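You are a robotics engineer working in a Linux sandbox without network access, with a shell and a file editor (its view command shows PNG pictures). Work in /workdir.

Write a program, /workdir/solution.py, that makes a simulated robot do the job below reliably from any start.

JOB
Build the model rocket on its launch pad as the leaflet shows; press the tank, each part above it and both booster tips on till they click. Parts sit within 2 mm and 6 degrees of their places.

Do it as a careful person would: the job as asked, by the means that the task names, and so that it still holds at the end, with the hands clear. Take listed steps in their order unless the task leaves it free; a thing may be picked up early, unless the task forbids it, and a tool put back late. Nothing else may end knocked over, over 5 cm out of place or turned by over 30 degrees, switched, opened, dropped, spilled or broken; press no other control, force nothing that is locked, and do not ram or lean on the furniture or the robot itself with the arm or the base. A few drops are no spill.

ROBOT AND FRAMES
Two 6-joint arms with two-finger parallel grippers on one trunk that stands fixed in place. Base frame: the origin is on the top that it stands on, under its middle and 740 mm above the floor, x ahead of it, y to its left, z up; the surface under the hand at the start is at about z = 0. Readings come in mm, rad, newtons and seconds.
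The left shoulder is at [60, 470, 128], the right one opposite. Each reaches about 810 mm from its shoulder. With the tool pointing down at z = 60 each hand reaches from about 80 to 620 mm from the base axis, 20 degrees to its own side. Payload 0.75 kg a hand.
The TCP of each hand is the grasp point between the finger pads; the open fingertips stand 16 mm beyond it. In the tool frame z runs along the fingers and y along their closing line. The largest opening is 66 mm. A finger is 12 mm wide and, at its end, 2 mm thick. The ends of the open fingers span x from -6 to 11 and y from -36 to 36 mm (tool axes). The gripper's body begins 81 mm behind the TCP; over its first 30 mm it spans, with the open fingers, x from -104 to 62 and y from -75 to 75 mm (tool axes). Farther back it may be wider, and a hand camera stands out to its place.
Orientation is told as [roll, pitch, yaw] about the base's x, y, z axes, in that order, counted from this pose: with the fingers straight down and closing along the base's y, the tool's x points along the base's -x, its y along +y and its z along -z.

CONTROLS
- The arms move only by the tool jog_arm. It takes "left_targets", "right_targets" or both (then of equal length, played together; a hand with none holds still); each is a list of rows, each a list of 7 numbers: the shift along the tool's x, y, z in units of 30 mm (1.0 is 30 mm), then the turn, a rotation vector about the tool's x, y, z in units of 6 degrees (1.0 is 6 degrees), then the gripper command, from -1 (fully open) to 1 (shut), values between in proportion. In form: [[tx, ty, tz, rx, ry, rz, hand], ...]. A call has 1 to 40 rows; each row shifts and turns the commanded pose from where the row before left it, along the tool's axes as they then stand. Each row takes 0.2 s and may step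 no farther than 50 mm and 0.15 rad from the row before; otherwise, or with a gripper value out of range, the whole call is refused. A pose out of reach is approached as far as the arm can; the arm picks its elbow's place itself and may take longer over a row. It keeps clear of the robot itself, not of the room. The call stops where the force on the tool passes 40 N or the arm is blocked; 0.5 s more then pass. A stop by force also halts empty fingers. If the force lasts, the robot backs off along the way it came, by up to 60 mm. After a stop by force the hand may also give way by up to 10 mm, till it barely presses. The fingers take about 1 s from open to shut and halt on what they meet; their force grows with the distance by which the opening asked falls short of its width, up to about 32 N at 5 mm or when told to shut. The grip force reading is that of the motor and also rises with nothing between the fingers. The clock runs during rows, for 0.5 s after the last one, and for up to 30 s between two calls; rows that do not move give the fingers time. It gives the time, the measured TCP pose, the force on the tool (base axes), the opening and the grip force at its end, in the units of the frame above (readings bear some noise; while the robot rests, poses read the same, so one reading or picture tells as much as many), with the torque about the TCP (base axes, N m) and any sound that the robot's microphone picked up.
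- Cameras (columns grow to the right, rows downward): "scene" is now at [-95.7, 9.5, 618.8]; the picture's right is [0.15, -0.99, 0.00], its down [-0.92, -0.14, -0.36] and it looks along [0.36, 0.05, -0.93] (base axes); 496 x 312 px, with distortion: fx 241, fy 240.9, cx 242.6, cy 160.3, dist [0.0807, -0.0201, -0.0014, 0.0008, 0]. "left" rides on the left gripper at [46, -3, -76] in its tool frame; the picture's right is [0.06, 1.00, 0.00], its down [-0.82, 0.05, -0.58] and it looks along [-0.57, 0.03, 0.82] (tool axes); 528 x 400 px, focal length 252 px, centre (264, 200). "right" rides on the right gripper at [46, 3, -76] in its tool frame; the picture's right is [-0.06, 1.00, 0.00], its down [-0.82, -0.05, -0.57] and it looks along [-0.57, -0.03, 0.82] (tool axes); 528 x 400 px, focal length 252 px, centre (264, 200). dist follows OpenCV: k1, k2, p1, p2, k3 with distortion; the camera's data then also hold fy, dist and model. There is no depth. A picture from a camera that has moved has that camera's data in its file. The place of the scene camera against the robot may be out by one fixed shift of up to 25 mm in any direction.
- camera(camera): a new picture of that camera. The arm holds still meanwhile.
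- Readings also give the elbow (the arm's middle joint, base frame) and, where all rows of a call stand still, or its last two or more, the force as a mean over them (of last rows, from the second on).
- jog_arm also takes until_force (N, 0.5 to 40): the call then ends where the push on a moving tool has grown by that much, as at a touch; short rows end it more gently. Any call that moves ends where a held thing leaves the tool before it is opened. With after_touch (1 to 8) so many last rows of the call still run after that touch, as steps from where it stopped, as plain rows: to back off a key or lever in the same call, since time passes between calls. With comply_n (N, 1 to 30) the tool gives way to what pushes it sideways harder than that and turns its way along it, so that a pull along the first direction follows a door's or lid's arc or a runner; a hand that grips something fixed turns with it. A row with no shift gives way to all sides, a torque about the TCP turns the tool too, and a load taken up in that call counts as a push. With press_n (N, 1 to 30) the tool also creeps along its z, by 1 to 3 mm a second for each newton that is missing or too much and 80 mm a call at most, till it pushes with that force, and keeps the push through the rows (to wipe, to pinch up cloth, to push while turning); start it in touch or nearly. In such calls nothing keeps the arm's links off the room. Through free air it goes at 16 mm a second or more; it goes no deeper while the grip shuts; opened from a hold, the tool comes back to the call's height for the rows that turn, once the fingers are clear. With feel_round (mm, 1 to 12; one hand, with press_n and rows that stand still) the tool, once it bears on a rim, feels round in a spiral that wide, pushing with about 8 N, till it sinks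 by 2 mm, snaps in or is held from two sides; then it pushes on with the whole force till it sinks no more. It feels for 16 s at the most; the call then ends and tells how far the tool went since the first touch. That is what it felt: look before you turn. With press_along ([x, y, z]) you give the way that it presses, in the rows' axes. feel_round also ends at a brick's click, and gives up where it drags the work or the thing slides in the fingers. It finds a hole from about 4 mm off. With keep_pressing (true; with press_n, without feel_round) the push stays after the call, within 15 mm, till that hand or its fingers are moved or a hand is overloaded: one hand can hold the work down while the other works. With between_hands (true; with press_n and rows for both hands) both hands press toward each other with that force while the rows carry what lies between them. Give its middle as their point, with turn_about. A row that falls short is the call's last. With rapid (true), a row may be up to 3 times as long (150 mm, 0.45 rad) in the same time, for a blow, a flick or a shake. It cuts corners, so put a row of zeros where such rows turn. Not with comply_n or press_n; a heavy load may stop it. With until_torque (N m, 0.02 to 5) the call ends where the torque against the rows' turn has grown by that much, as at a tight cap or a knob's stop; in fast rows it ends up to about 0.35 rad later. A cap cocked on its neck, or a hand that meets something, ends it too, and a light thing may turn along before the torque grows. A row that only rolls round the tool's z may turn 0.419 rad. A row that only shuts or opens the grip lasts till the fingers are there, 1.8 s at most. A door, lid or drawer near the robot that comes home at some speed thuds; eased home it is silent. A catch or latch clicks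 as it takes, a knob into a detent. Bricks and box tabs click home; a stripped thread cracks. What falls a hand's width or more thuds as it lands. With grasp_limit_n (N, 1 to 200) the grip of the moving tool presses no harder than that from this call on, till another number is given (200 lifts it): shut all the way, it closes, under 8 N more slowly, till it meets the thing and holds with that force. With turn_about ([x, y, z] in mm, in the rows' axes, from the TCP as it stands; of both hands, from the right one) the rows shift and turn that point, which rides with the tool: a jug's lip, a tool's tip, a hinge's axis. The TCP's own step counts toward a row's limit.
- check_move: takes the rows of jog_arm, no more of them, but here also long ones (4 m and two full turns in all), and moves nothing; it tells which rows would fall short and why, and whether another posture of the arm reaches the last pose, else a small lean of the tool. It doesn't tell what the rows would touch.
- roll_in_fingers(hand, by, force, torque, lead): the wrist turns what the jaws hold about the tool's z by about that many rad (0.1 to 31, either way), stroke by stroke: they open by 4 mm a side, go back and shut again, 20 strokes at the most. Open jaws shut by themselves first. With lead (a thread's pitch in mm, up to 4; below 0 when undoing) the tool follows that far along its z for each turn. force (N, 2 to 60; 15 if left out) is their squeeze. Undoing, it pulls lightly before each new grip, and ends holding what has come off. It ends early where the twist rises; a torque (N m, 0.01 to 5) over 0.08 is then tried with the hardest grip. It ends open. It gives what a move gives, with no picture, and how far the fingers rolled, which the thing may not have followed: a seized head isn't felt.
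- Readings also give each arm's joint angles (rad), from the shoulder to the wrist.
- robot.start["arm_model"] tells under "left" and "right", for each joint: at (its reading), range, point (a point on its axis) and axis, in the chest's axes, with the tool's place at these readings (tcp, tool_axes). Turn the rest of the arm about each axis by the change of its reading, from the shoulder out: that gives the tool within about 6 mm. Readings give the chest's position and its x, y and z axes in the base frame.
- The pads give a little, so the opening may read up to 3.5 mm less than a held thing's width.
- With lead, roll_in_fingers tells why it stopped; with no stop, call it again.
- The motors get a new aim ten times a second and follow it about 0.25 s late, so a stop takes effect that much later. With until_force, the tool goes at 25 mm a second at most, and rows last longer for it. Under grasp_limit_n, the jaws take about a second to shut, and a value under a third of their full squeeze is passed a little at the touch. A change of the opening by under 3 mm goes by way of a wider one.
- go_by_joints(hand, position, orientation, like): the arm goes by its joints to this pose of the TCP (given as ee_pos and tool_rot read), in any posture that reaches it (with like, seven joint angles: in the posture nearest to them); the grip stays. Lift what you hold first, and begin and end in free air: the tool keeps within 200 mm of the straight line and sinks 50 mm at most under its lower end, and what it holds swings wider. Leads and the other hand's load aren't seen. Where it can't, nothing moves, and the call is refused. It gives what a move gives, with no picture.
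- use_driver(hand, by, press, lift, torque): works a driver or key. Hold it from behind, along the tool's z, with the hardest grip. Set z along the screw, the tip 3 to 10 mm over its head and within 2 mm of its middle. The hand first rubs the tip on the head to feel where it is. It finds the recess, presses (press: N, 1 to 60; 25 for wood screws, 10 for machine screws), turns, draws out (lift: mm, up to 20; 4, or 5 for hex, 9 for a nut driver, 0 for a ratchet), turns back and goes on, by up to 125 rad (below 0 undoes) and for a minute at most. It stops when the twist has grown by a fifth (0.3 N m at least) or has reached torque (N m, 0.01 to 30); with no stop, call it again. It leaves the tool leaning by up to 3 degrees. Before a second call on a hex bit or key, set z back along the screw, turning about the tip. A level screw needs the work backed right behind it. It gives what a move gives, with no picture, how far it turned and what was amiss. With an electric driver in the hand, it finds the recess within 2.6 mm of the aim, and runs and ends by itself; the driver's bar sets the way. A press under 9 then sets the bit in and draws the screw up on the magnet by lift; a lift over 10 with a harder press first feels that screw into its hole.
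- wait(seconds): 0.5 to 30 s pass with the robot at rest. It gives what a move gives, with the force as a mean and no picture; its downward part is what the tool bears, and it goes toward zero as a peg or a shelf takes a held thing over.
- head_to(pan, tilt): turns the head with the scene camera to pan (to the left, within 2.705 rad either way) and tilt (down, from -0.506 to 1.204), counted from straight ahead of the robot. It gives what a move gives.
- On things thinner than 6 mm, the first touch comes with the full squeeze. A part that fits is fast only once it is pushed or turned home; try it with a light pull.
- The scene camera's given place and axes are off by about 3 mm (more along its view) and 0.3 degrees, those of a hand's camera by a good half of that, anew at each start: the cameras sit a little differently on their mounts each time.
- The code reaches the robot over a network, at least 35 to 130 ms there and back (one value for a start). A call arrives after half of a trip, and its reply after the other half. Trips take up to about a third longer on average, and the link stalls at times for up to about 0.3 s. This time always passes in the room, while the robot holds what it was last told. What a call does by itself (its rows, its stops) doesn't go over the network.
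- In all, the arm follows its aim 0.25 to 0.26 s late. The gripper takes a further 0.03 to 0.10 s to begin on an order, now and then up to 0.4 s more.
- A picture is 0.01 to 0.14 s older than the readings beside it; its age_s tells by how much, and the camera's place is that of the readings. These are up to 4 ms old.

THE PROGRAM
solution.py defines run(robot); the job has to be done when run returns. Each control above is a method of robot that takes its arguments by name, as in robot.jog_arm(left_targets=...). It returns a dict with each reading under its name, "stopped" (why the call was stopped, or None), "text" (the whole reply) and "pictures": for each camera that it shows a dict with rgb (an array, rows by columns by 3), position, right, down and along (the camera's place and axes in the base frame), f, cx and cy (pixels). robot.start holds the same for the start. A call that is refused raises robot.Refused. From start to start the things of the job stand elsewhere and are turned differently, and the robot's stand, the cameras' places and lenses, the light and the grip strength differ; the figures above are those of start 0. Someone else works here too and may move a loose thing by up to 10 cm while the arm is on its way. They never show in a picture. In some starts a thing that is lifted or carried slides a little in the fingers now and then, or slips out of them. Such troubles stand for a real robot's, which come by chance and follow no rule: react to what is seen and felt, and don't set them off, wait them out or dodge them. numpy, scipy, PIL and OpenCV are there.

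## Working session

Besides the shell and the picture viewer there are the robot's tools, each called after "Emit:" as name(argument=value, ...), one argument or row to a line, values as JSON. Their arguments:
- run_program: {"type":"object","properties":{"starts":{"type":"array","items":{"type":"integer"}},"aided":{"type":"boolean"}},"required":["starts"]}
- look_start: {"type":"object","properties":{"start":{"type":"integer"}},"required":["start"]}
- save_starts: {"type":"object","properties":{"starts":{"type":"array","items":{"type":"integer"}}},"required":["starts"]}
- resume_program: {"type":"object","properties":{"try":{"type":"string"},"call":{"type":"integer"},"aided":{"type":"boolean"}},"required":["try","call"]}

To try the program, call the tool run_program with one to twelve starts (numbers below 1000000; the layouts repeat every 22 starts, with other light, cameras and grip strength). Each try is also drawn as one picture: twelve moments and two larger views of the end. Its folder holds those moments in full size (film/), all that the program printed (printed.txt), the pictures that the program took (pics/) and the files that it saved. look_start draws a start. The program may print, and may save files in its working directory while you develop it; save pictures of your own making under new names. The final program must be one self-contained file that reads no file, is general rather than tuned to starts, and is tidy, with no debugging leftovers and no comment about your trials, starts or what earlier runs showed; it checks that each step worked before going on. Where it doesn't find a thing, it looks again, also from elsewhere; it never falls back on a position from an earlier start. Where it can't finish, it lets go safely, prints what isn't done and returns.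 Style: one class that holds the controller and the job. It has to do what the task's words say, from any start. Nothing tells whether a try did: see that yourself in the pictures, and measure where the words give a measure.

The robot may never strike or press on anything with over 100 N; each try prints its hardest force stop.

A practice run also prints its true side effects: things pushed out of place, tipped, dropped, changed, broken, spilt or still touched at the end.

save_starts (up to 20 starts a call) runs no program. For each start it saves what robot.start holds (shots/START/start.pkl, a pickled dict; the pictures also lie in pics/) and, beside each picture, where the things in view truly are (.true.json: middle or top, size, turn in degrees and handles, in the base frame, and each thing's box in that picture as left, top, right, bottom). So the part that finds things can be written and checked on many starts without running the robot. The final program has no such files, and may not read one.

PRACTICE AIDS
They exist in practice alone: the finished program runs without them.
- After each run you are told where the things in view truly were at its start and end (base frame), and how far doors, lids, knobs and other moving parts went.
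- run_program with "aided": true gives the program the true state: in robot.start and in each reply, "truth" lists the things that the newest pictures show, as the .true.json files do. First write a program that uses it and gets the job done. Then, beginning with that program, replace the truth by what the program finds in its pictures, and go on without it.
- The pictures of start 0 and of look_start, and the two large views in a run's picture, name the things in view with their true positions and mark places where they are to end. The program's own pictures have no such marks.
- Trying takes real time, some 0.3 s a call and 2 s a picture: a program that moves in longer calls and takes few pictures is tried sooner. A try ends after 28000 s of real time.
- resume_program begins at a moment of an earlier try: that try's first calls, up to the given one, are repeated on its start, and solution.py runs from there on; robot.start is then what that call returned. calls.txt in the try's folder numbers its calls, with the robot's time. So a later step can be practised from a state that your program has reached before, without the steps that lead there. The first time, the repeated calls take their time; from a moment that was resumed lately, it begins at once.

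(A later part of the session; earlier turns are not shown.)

View /tmp/m0.png

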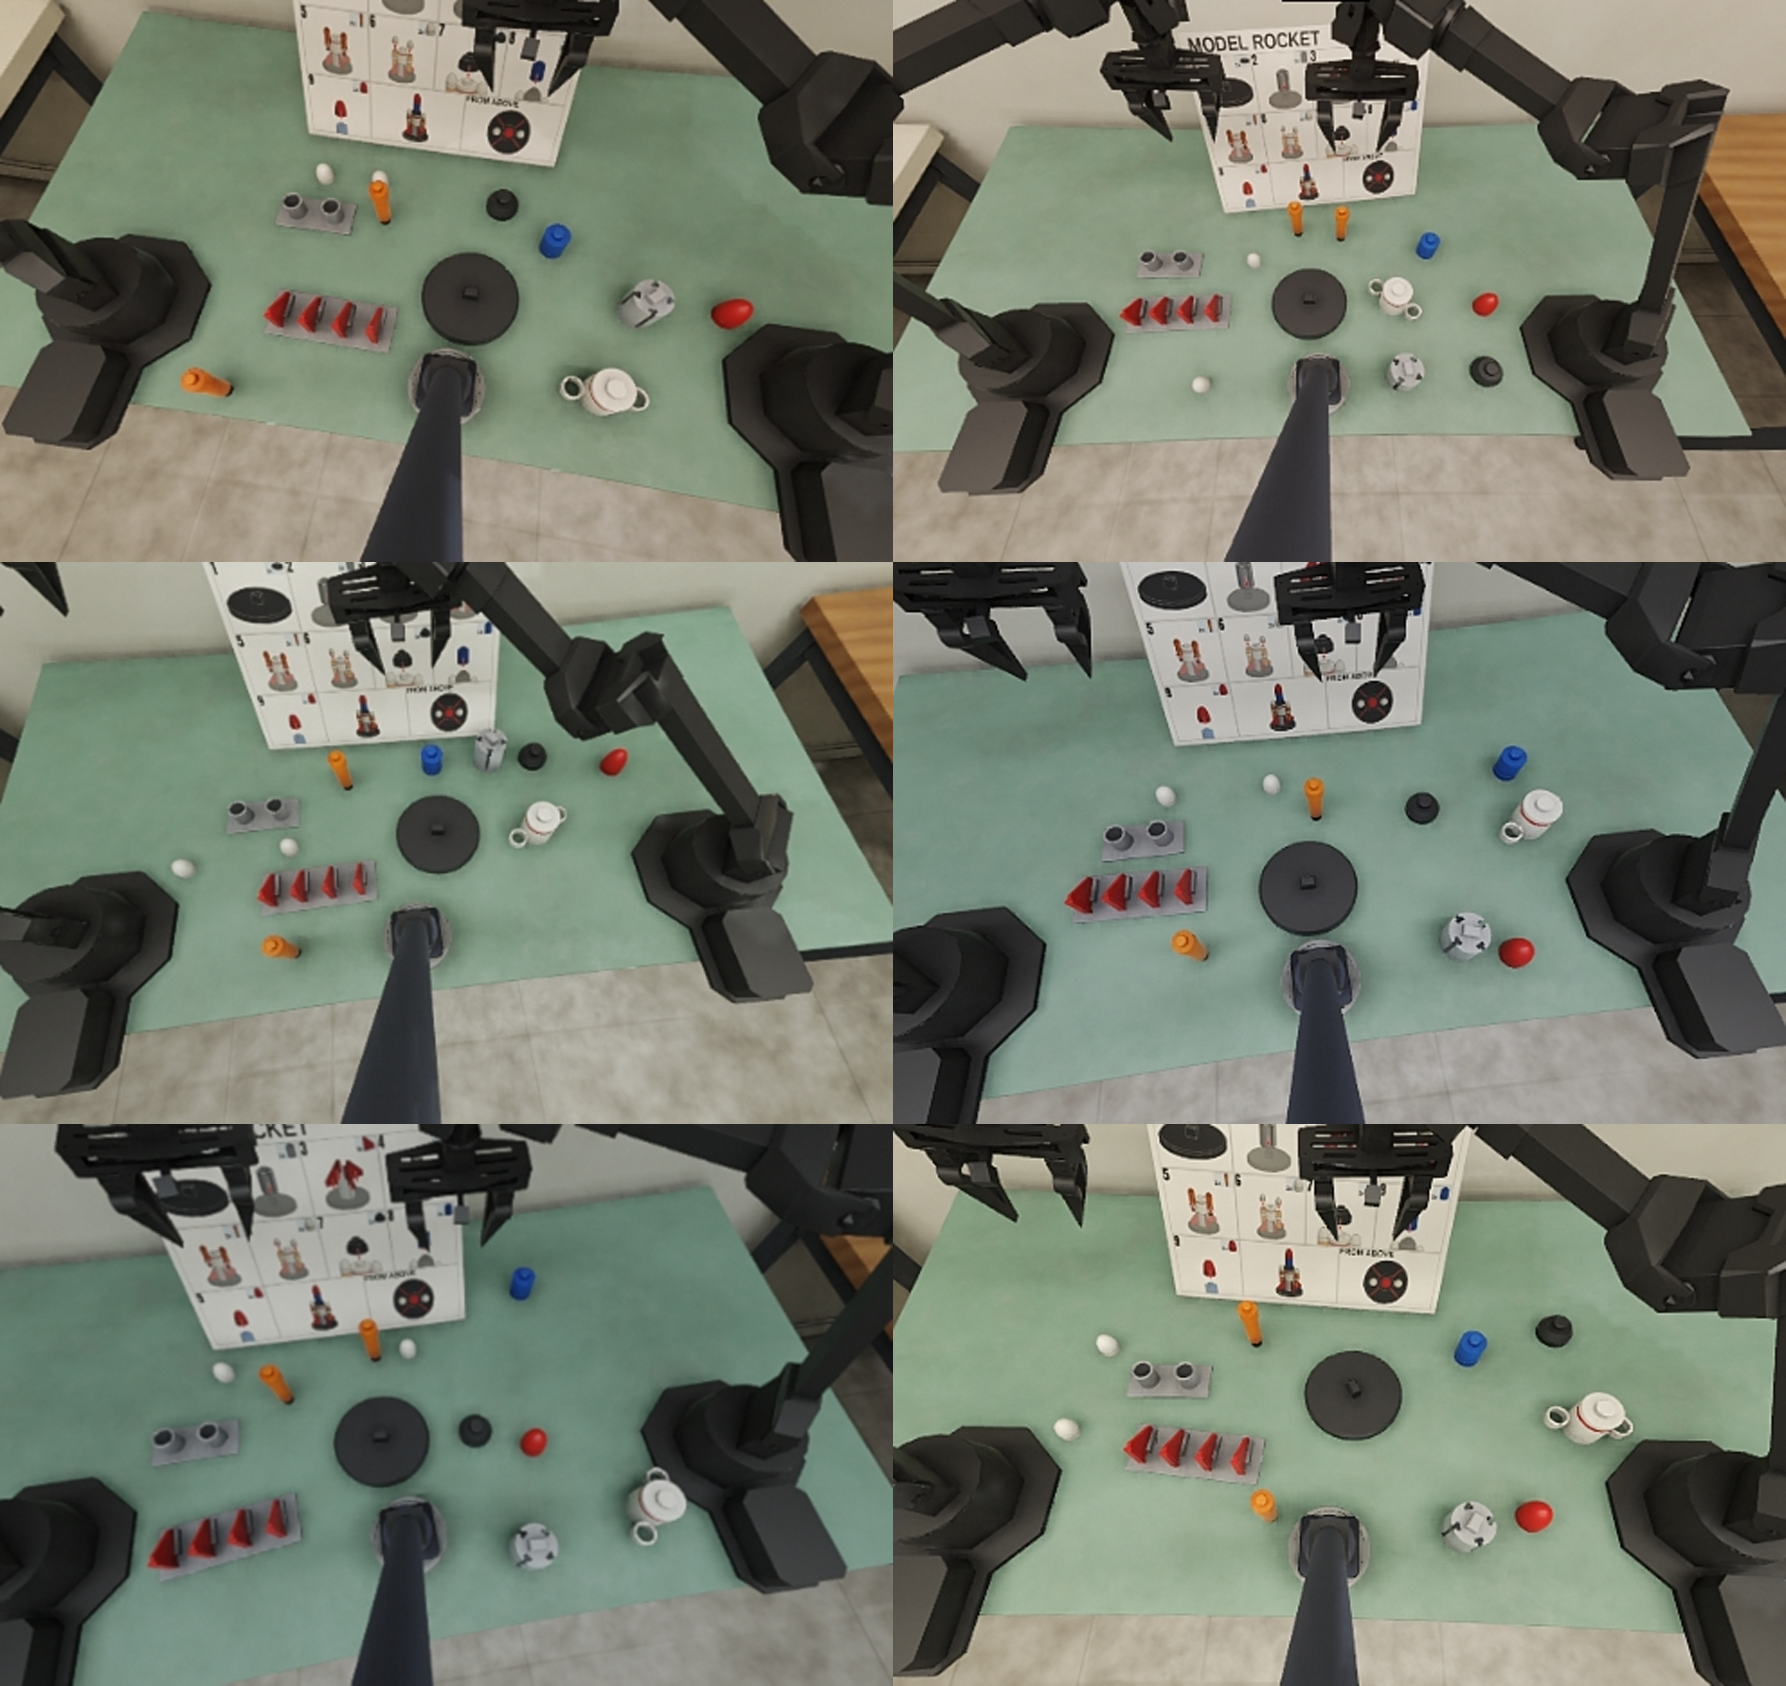

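View /tmp/m1.png

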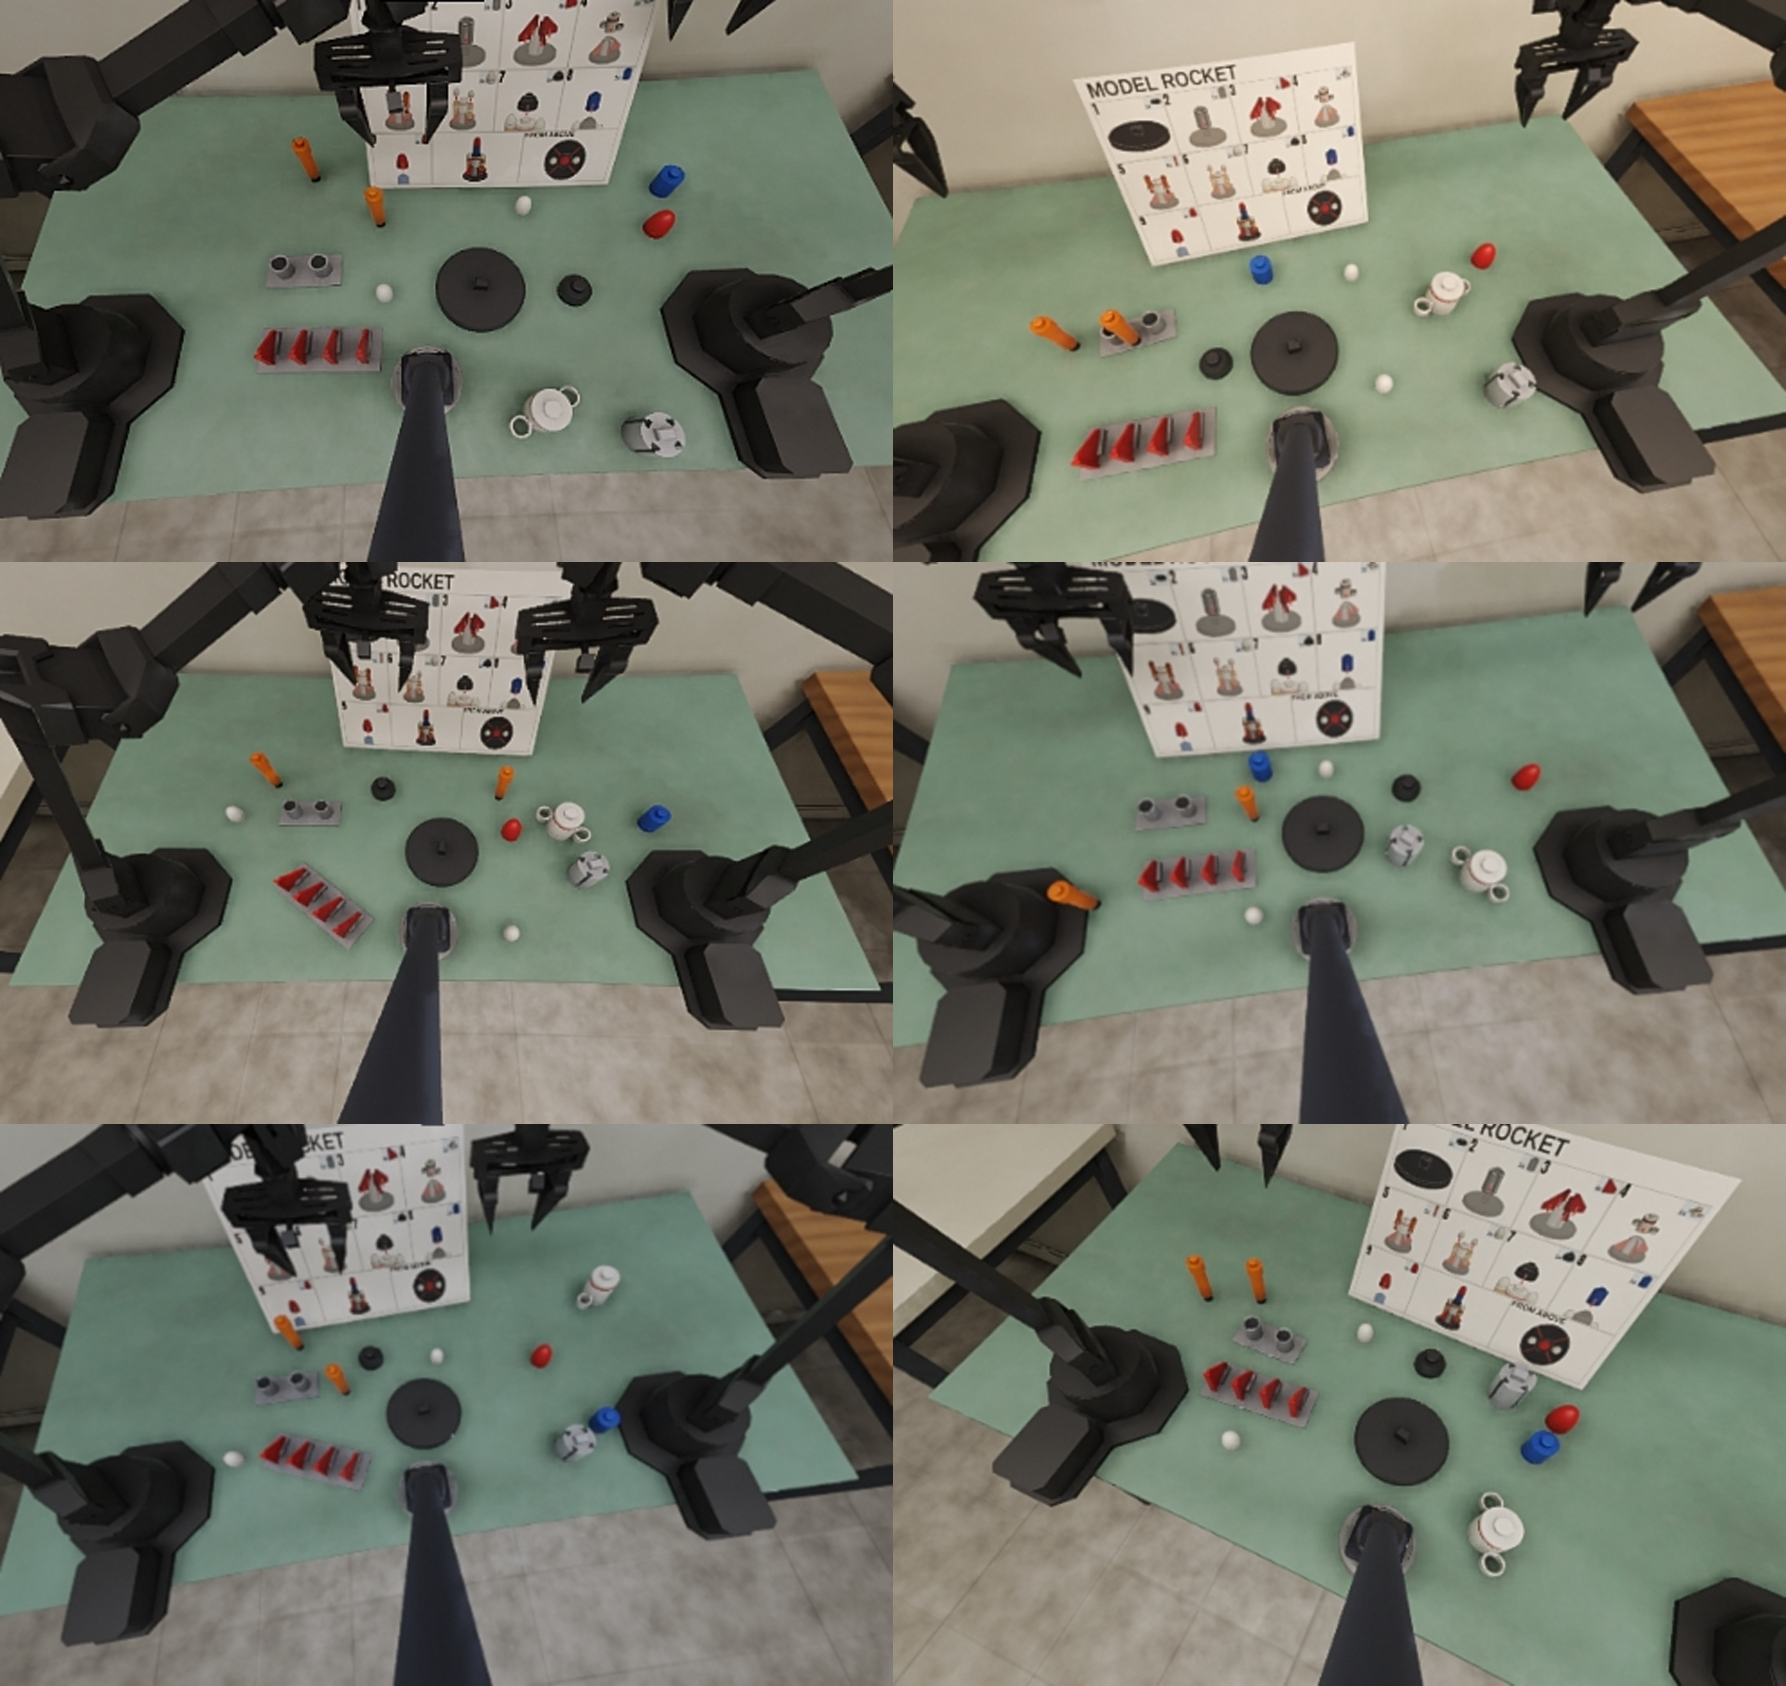

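View /tmp/m2.png

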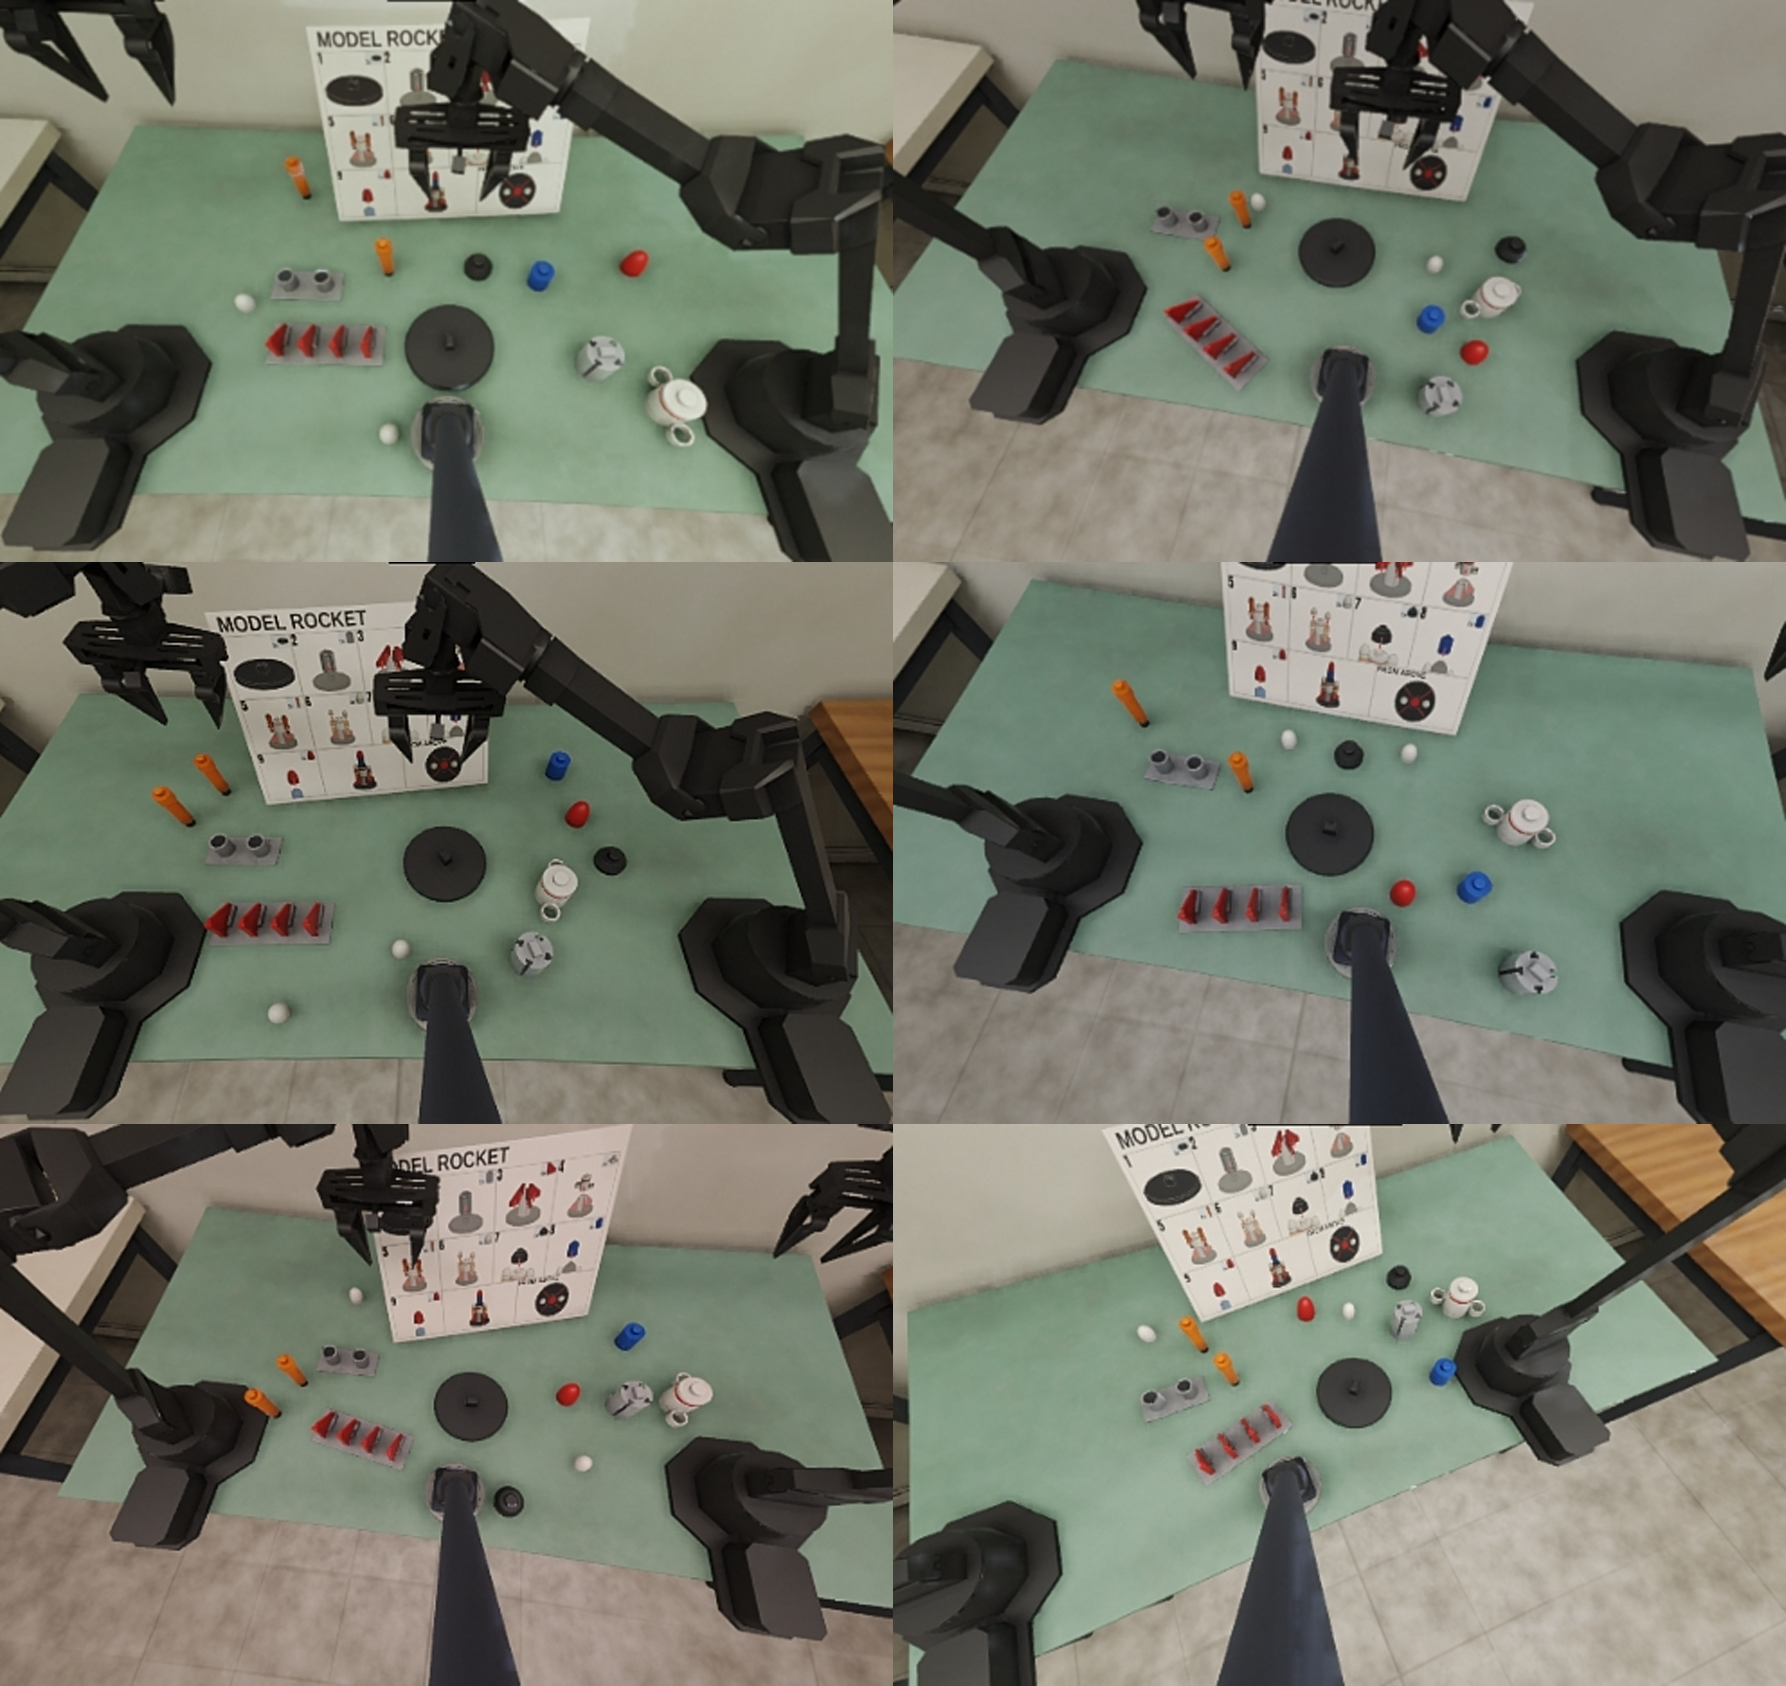

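Emit:
look_start(
  start=7,
)

```text
time: 0.0
left_ee_pos: [302.4, 364.8, 294.0]
left_tool_rot: [0.007, 0.016, 0.0]
left_wrist_force: [-0.5, -0.9, 0.3]
left_ft_torque: [-0.02, 0.01, 0.01]
left_grip_width: 66.0
left_gripper_force: 0.0
left_joint angles: [0.408, -0.281, 0.0, 1.648, 0.002, 1.792, 0.407]
left_elbow: [36.3, 479.3, 430.5]
right_ee_pos: [394.8, -469.4, 202.0]
right_tool_rot: [0.0, 0.019, 0.007]
right_wrist_force: [0.7, -0.5, -0.4]
right_ft_torque: [0.01, -0.05, -0.01]
right_grip_width: 65.8
right_gripper_force: 0.0
right_joint angles: [0.002, -0.065, 0.0, 1.733, 0.0, 1.492, -0.005]
right_elbow: [100.8, -470.3, 432.0]
chest position: [-0.1, -0.1, 128.1]
chest axes: [[1.0, 0.0, 0.0], [0.0, 1.0, 0.0], [0.0, 0.0, 1.0]]
head pan, tilt: [-0.195, 1.044]
pictures: runs/002_start7/pics/000_scene.png, runs/002_start7/pics/000_right.png, runs/002_start7/pics/000_left.png
```

```bash
cd /workdir; python3 -c "
import cv2, numpy as np
ims=[cv2.imread(f'shots/{i}/pics/000_{c}.png')[::-1,::-1] for i in range(6) for c in ('left','right')]
m=np.vstack([np.hstack(ims[j:j+4]) for j in range(0,12,4)])
cv2.imwrite('/tmp/m.png',m)
"; cat shots/0/pics/000_right.true.json
```

```text
{"time_s": 0.0, "things": [{"name": "launch pad", "centre": [139.0, -16.0, 18.0], "size": [144.0, 144.0, 35.0], "yaw": -91.0, "tilt": 0, "foot_top_z": [0.0, 35.0]}, {"name": "tail section", "centre": [155.0, -255.0, 36.0], "size": [52.0, 52.0, 72.0], "yaw": -50.0, "tilt": 0, "foot_top_z": [0.0, 72.0]}, {"name": "fin", "centre": [77.0, 248.0, 32.0], "size": [50.0, 10.0, 54.0], "yaw": -1.0, "tilt": 0, "foot_top_z": [5.0, 59.0]}, {"name": "fin", "centre": [76.0, 202.0, 32.0], "size": [50.0, 10.0, 54.0], "yaw": -1.0, "tilt": 0, "foot_top_z": [5.0, 59.0]}, {"name": "fin", "centre": [76.0, 156.0, 32.0], "size":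 [50.0, 10.0, 54.0], "yaw": -1.0, "tilt": 0, "foot_top_z": [5.0, 59.0]}, {"name": "fin", "centre": [75.0, 110.0, 32.0], "size": [50.0, 10.0, 54.0], "yaw": -1.0, "tilt": 0, "foot_top_z": [5.0, 59.0]}, {"name": "booster", "centre": [252.0, 135.0, 48.0], "size": [27.0, 27.0, 96.0], "yaw": 26.0, "tilt": 0, "foot_top_z": [0.0, 96.0]}, {"name": "booster", "centre": [-43.0, 296.0, 48.0], "size": [27.0, 27.0, 96.0], "yaw": -6.0, "tilt": 0, "foot_top_z": [0.0, 96.0]}, {"name": "fuel tank", "centre": [27.0, -206.0, 34.0], "size": [110.0, 52.0, 67.0], "yaw": -91.0, "tilt": 0, "foot_top_z": [0.0, 67.0]}, {"name": "booster tip", "centre": [317.0, 248.0, 15.0], "size": [27.0, 27.0, 30.0], "yaw": -132.0, "tilt": 0, "foot_top_z": [0.0, 30.0]}, {"name": "booster tip", "centre": [318.0, 155.0, 15.0], "size": [27.0, 27.0, 30.0], "yaw": -142.0, "tilt": 0, "foot_top_z": [0.0, 30.0], "box": [457, 8, 505, 45]}, {"name": "stage adapter", "centre": [305.0, -47.0, 16.0], "size": [52.0, 52.0, 31.0], "yaw": -56.0, "tilt": 0, "foot_top_z": [0.0, 31.0], "box": [223, 0, 282, 56]}, {"name": "upper stage", "centre": [243.0, -130.0, 25.0], "size": [38.0, 38.0, 49.0], "yaw": 90.0, "tilt": 0, "foot_top_z": [0.0, 49.0]}, {"name": "nose cone", "centre": [167.0, -378.0, 24.0], "size": [38.0, 38.0, 48.0], "yaw": 14.0, "tilt": 0, "foot_top_z": [0.0, 48.0]}, {"name": "leaflet", "centre": [489.0, 84.0, 133.0], "size": [420.0, 193.0, 265.0], "yaw": -91.0, "tilt": 0, "foot_top_z": [0.0, 265.0], "box": [148, 110, 528, 400]}, {"name": "booster stand", "centre": [244.0, 245.0, 18.0], "size": [120.0, 56.0, 35.0], "yaw": -90.0, "tilt": 0, "foot_top_z": [0.0, 35.0]}]}
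```

View /tmp/m.png

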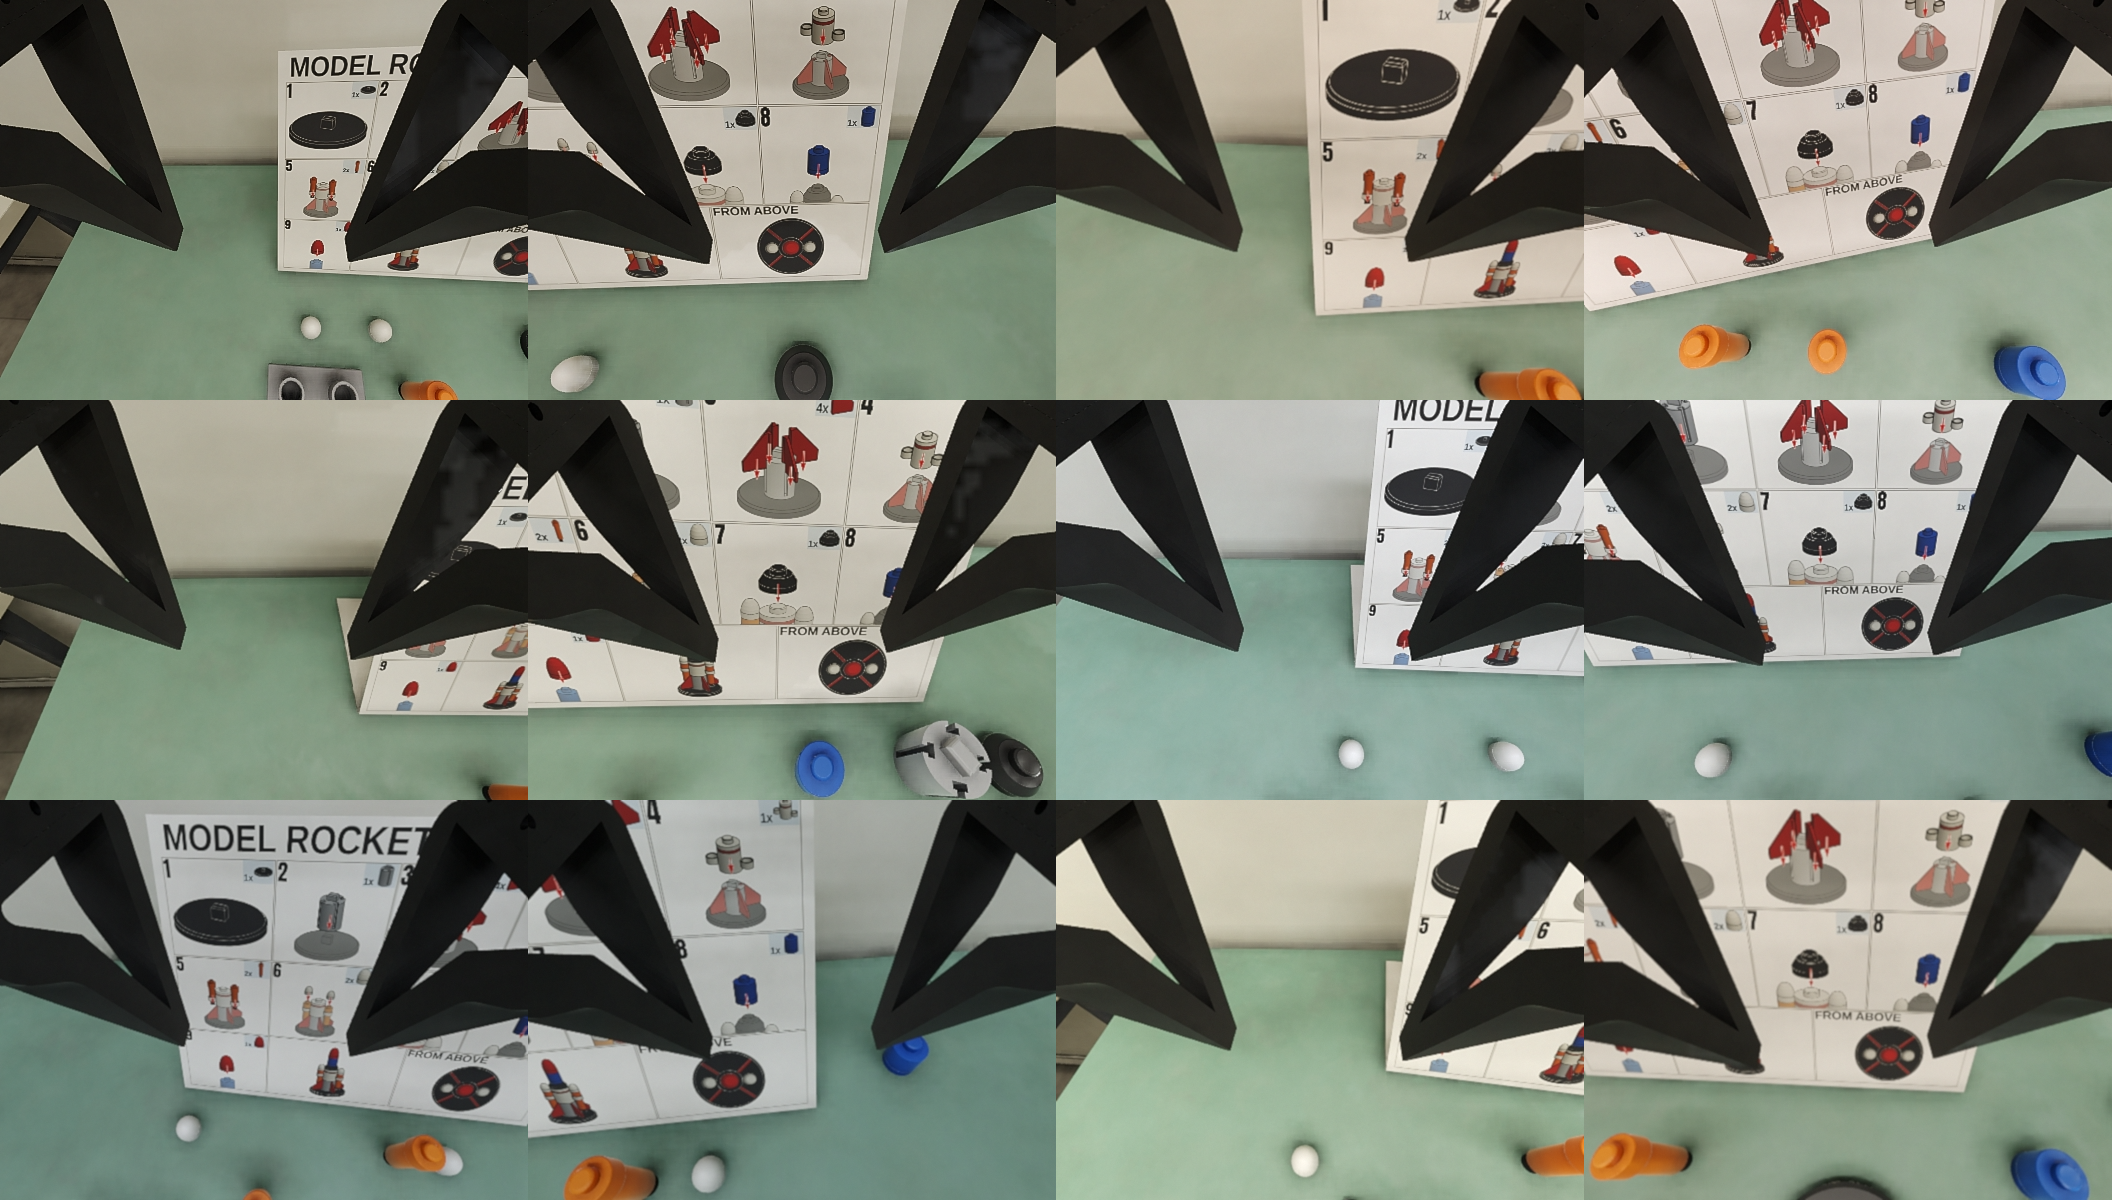

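```bash
cd /workdir; python3 -c "
import cv2
i=cv2.imread('runs/002_start7/pics/000_scene.png'); cv2.imwrite('/tmp/m.png',cv2.resize(i,None,fx=3,fy=3,interpolation=cv2.INTER_CUBIC))
"; ls -R runs; python3 -c "
import json
names=set()
for i in range(20):
    for c in ('scene','left','right'):
        d=json.load(open(f'/workdir/shots/{i}/pics/000_{c}.true.json'))
        for t in d['things']:
            names.add((t['name'],tuple(t['size']),tuple(t['foot_top_z']),t['tilt'],tuple(sorted(t.keys()))))
        if set(d)!={'time_s','things'}: print(d.keys())
for n in sorted(names): print(n)
"
```

```text
runs:
002_start7

runs/002_start7:
pics

runs/002_start7/pics:
000_left.json
000_left.png
000_right.json
000_right.png
000_scene.json
000_scene.png
('booster', (27.0, 27.0, 96.0), (0.0, 96.0), 0, ('box', 'centre', 'foot_top_z', 'name', 'size', 'tilt', 'yaw'))
('booster', (27.0, 27.0, 96.0), (0.0, 96.0), 0, ('centre', 'foot_top_z', 'name', 'size', 'tilt', 'yaw'))
('booster', (27.0, 27.0, 96.0), (5.0, 101.0), 0, ('box', 'centre', 'foot_top_z', 'name', 'size', 'tilt', 'yaw'))
('booster', (27.0, 27.0, 96.0), (5.0, 101.0), 0, ('centre', 'foot_top_z', 'name', 'size', 'tilt', 'yaw'))
('booster stand', (120.0, 56.0, 35.0), (0.0, 35.0), 0, ('box', 'centre', 'foot_top_z', 'name', 'size', 'tilt', 'yaw'))
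('booster stand', (120.0, 56.0, 35.0), (0.0, 35.0), 0, ('centre', 'foot_top_z', 'name', 'size', 'tilt', 'yaw'))
('booster tip', (27.0, 27.0, 30.0), (0.0, 30.0), 0, ('box', 'centre', 'foot_top_z', 'name', 'size', 'tilt', 'yaw'))
('booster tip', (27.0, 27.0, 30.0), (0.0, 30.0), 0, ('centre', 'foot_top_z', 'name', 'size', 'tilt', 'yaw'))
('fin', (50.0, 10.0, 54.0), (5.0, 59.0), 0, ('box', 'centre', 'foot_top_z', 'name', 'size', 'tilt', 'yaw'))
('fin', (50.0, 10.0, 54.0), (5.0, 59.0), 0, ('centre', 'foot_top_z', 'name', 'size', 'tilt', 'yaw'))
('fin rack', (184.0, 70.0, 16.0), (0.0, 16.0), 0, ('box', 'centre', 'foot_top_z', 'name', 'size', 'tilt', 'yaw'))
('fin rack', (184.0, 70.0, 16.0), (0.0, 16.0), 0, ('centre', 'foot_top_z', 'name', 'size', 'tilt', 'yaw'))
('fuel tank', (110.0, 52.0, 67.0), (0.0, 67.0), 0, ('box', 'centre', 'foot_top_z', 'name', 'size', 'tilt', 'yaw'))
('fuel tank', (110.0, 52.0, 67.0), (0.0, 67.0), 0, ('centre', 'foot_top_z', 'name', 'size', 'tilt', 'yaw'))
('launch pad', (144.0, 144.0, 35.0), (0.0, 35.0), 0, ('box', 'centre', 'foot_top_z', 'name', 'size', 'tilt', 'yaw'))
('launch pad', (144.0, 144.0, 35.0), (0.0, 35.0), 0, ('centre', 'foot_top_z', 'name', 'size', 'tilt', 'yaw'))
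('leaflet', (420.0, 193.0, 265.0), (0.0, 265.0), 0, ('box', 'centre', 'foot_top_z', 'name', 'size', 'tilt', 'yaw'))
('leaflet', (420.0, 193.0, 265.0), (0.0, 265.0), 0, ('centre', 'foot_top_z', 'name', 'size', 'tilt', 'yaw'))
('nose cone', (38.0, 38.0, 48.0), (0.0, 48.0), 0, ('box', 'centre', 'foot_top_z', 'name', 'size', 'tilt', 'yaw'))
('nose cone', (38.0, 38.0, 48.0), (0.0, 48.0), 0, ('centre', 'foot_top_z', 'name', 'size', 'tilt', 'yaw'))
('stage adapter', (52.0, 52.0, 31.0), (0.0, 31.0), 0, ('box', 'centre', 'foot_top_z', 'name', 'size', 'tilt', 'yaw'))
('stage adapter', (52.0, 52.0, 31.0), (0.0, 31.0), 0, ('centre', 'foot_top_z', 'name', 'size', 'tilt', 'yaw'))
('tail section', (52.0, 52.0, 72.0), (0.0, 72.0), 0, ('box', 'centre', 'foot_top_z', 'name', 'size', 'tilt', 'yaw'))
('tail section', (52.0, 52.0, 72.0), (0.0, 72.0), 0, ('centre', 'foot_top_z', 'name', 'size', 'tilt', 'yaw'))
('upper stage', (38.0, 38.0, 49.0), (0.0, 49.0), 0, ('box', 'centre', 'foot_top_z', 'name', 'size', 'tilt', 'yaw'))
('upper stage', (38.0, 38.0, 49.0), (0.0, 49.0), 0, ('centre', 'foot_top_z', 'name', 'size', 'tilt', 'yaw'))
```

View /tmp/m.png

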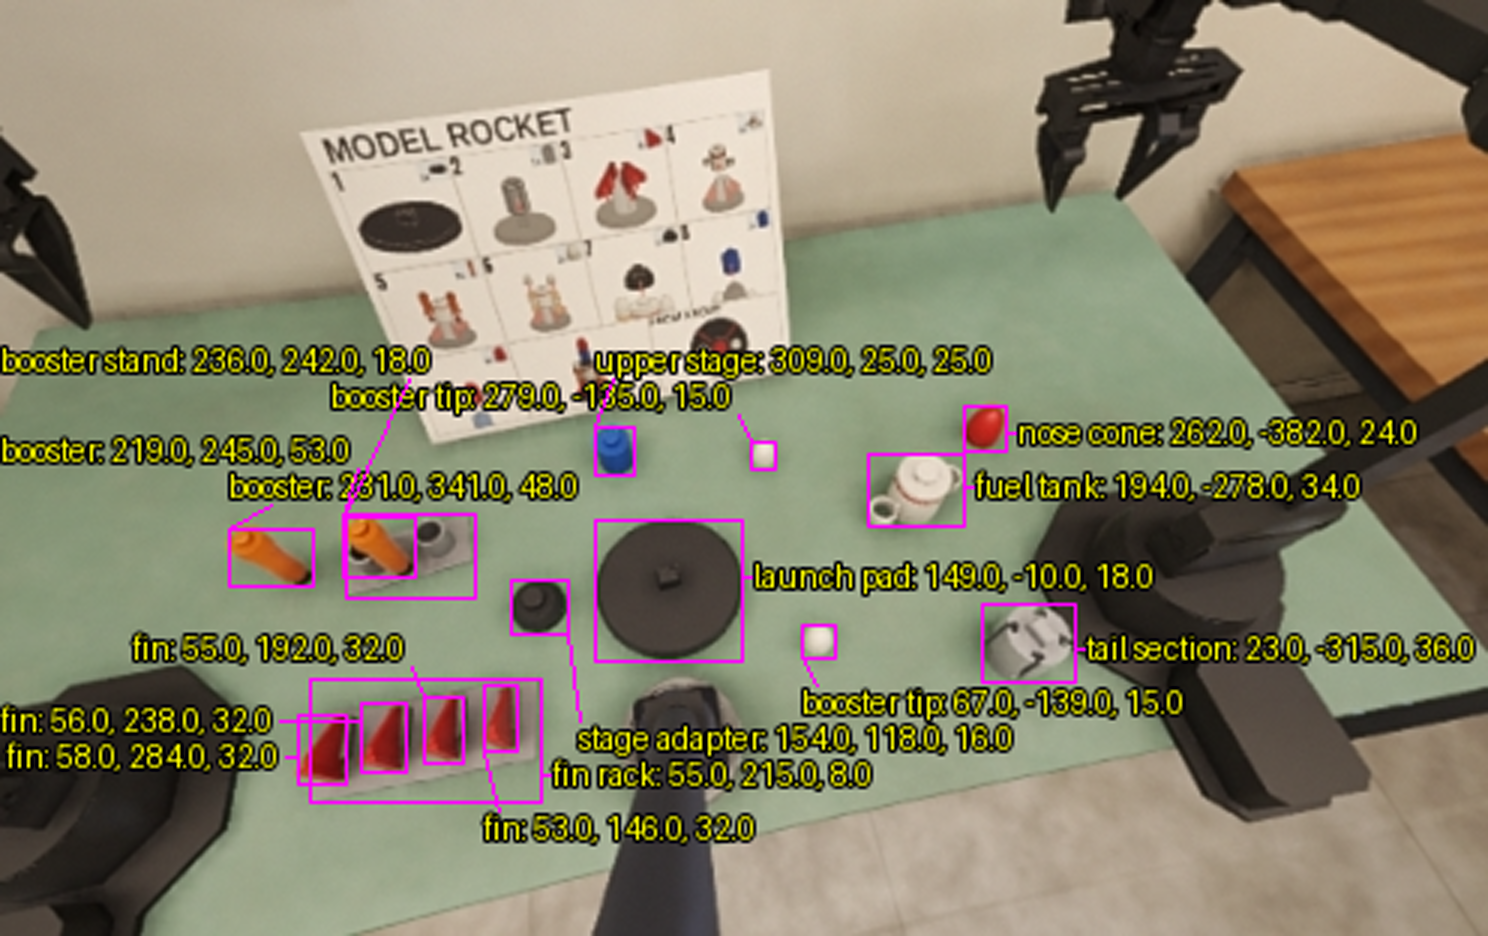

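```bash
mkdir -p /workdir/dev; cd /workdir; cat > dev/base0.py <<'EOF'
import numpy as np, pickle, time, os
from scipy.spatial.transform import Rotation as Rot
R0=np.diag([-1.,1,-1])
def rpy(r): return Rot.from_euler('xyz',r).as_matrix()@R0
class B:
    def __init__(s,robot):
        s.r=robot; s.last=robot.start; s.log=[('start',{},robot.start)]
        s.grip={'left':-1,'right':-1}
        s.cmd={h:s.pose(h) for h in ('left','right')}
    def call(s,name,**k):
        t=time.time()
        o=getattr(s.r,name)(**k); s.log.append((name,k,o))
        s.last={**s.last,**o}; s.dt=time.time()-t
        return o
    def pose(s,h): return np.array(s.last[h+'_ee_pos'],float),rpy(s.last[h+'_tool_rot'])
    def rows(s,h,p,R,step=25,rstep=0.12,g=None,frm=None):
        p0,Ra=frm or s.cmd[h]
        if g is not None: s.grip[h]=g
        w=Rot.from_matrix(Ra.T@R).as_rotvec()
        n=int(max(1,np.ceil(np.linalg.norm(p-p0)/step),np.ceil(np.linalg.norm(w)/rstep)))
        out=[]
        for i in range(n):
            Ri=Ra@Rot.from_rotvec(w*i/n).as_matrix()
            out.append([*(Ri.T@(p-p0)/n/30),*(w/n/np.radians(6)),s.grip[h]])
        return [[float(x) for x in r] for r in out]
    def go(s,h,p,R,step=25,g=None,**k):
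        p=np.array(p,float)
        rows=s.rows(h,p,R,step,g=g)
        for i in range(0,len(rows),40):
            o=s.call('jog_arm',**{h+'_targets':rows[i:i+40]},**k)
        s.cmd[h]=(p,R)
        q,Q=s.pose(h)
        print(len(s.log)-1,h,'t',o['time'],'to',p.round(1),'err',(q-p).round(1),np.degrees(Rot.from_matrix(Q@R.T).as_rotvec()).round(1),'F',o[h+'_wrist_force'],'w',o[h+'_grip_width'],o['stopped'],'pics',list(o.get('pictures',{})),'dt %.1f'%s.dt)
        return o
    def pic(s,c):
        o=s.call('camera',camera=c); print(len(s.log)-1,'pic',c,'dt %.1f'%s.dt); return o
    def thing(s,name,i=0):
        return [t for t in s.r.start['truth'] if t['name']==name][i]
    def save(s): pickle.dump(s.log,open('log.pkl','wb'))
EOF
cat dev/base0.py - > solution.py <<'EOF'
def run(robot):
    b=B(robot)
    print(os.getcwd(), os.listdir('.'))
    print(robot.start.get('truth'))
    try:
        o=b.go('right',[200,-150,220],rpy([0,0,0])); print(o['text']); print(o.keys())
        o=b.pic('right'); print(o['text']); print(o.keys())
        def view(h,name,z,i=0,yaw=0,back=0):
            c=b.thing(name,i)['centre']
            R=rpy([0,0,yaw])
            p=np.array([c[0],c[1],0])+R[:,0]*back
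            b.go(h,[*b.cmd[h][0][:2],max(170,z)],b.cmd[h][1])
            b.go(h,[p[0],p[1],max(170,z)],R)
            b.go(h,[p[0],p[1],z],R); b.pic(h)
        view('right','launch pad',150)
        view('right','launch pad',70)
        view('right','launch pad',60,yaw=0.8)
        view('right','tail section',100)
        view('right','tail section',100,yaw=1.2,back=40)
        view('right','fuel tank',100)
        view('right','fuel tank',100,yaw=1.2,back=40)
        view('right','upper stage',70)
        view('right','nose cone',70)
        view('right','stage adapter',60)
        b.go('right',[300,-250,250],rpy([0,0,0]))
        view('left','fin',90,1)
        view('left','fin',90,0,yaw=-1.57,back=30)
        view('left','booster',130,0)
        view('left','booster tip',60,0)
        view('left','booster stand',100,0)
        b.pic('scene')
    finally: b.save()
EOF
```

```text
(no output)
```

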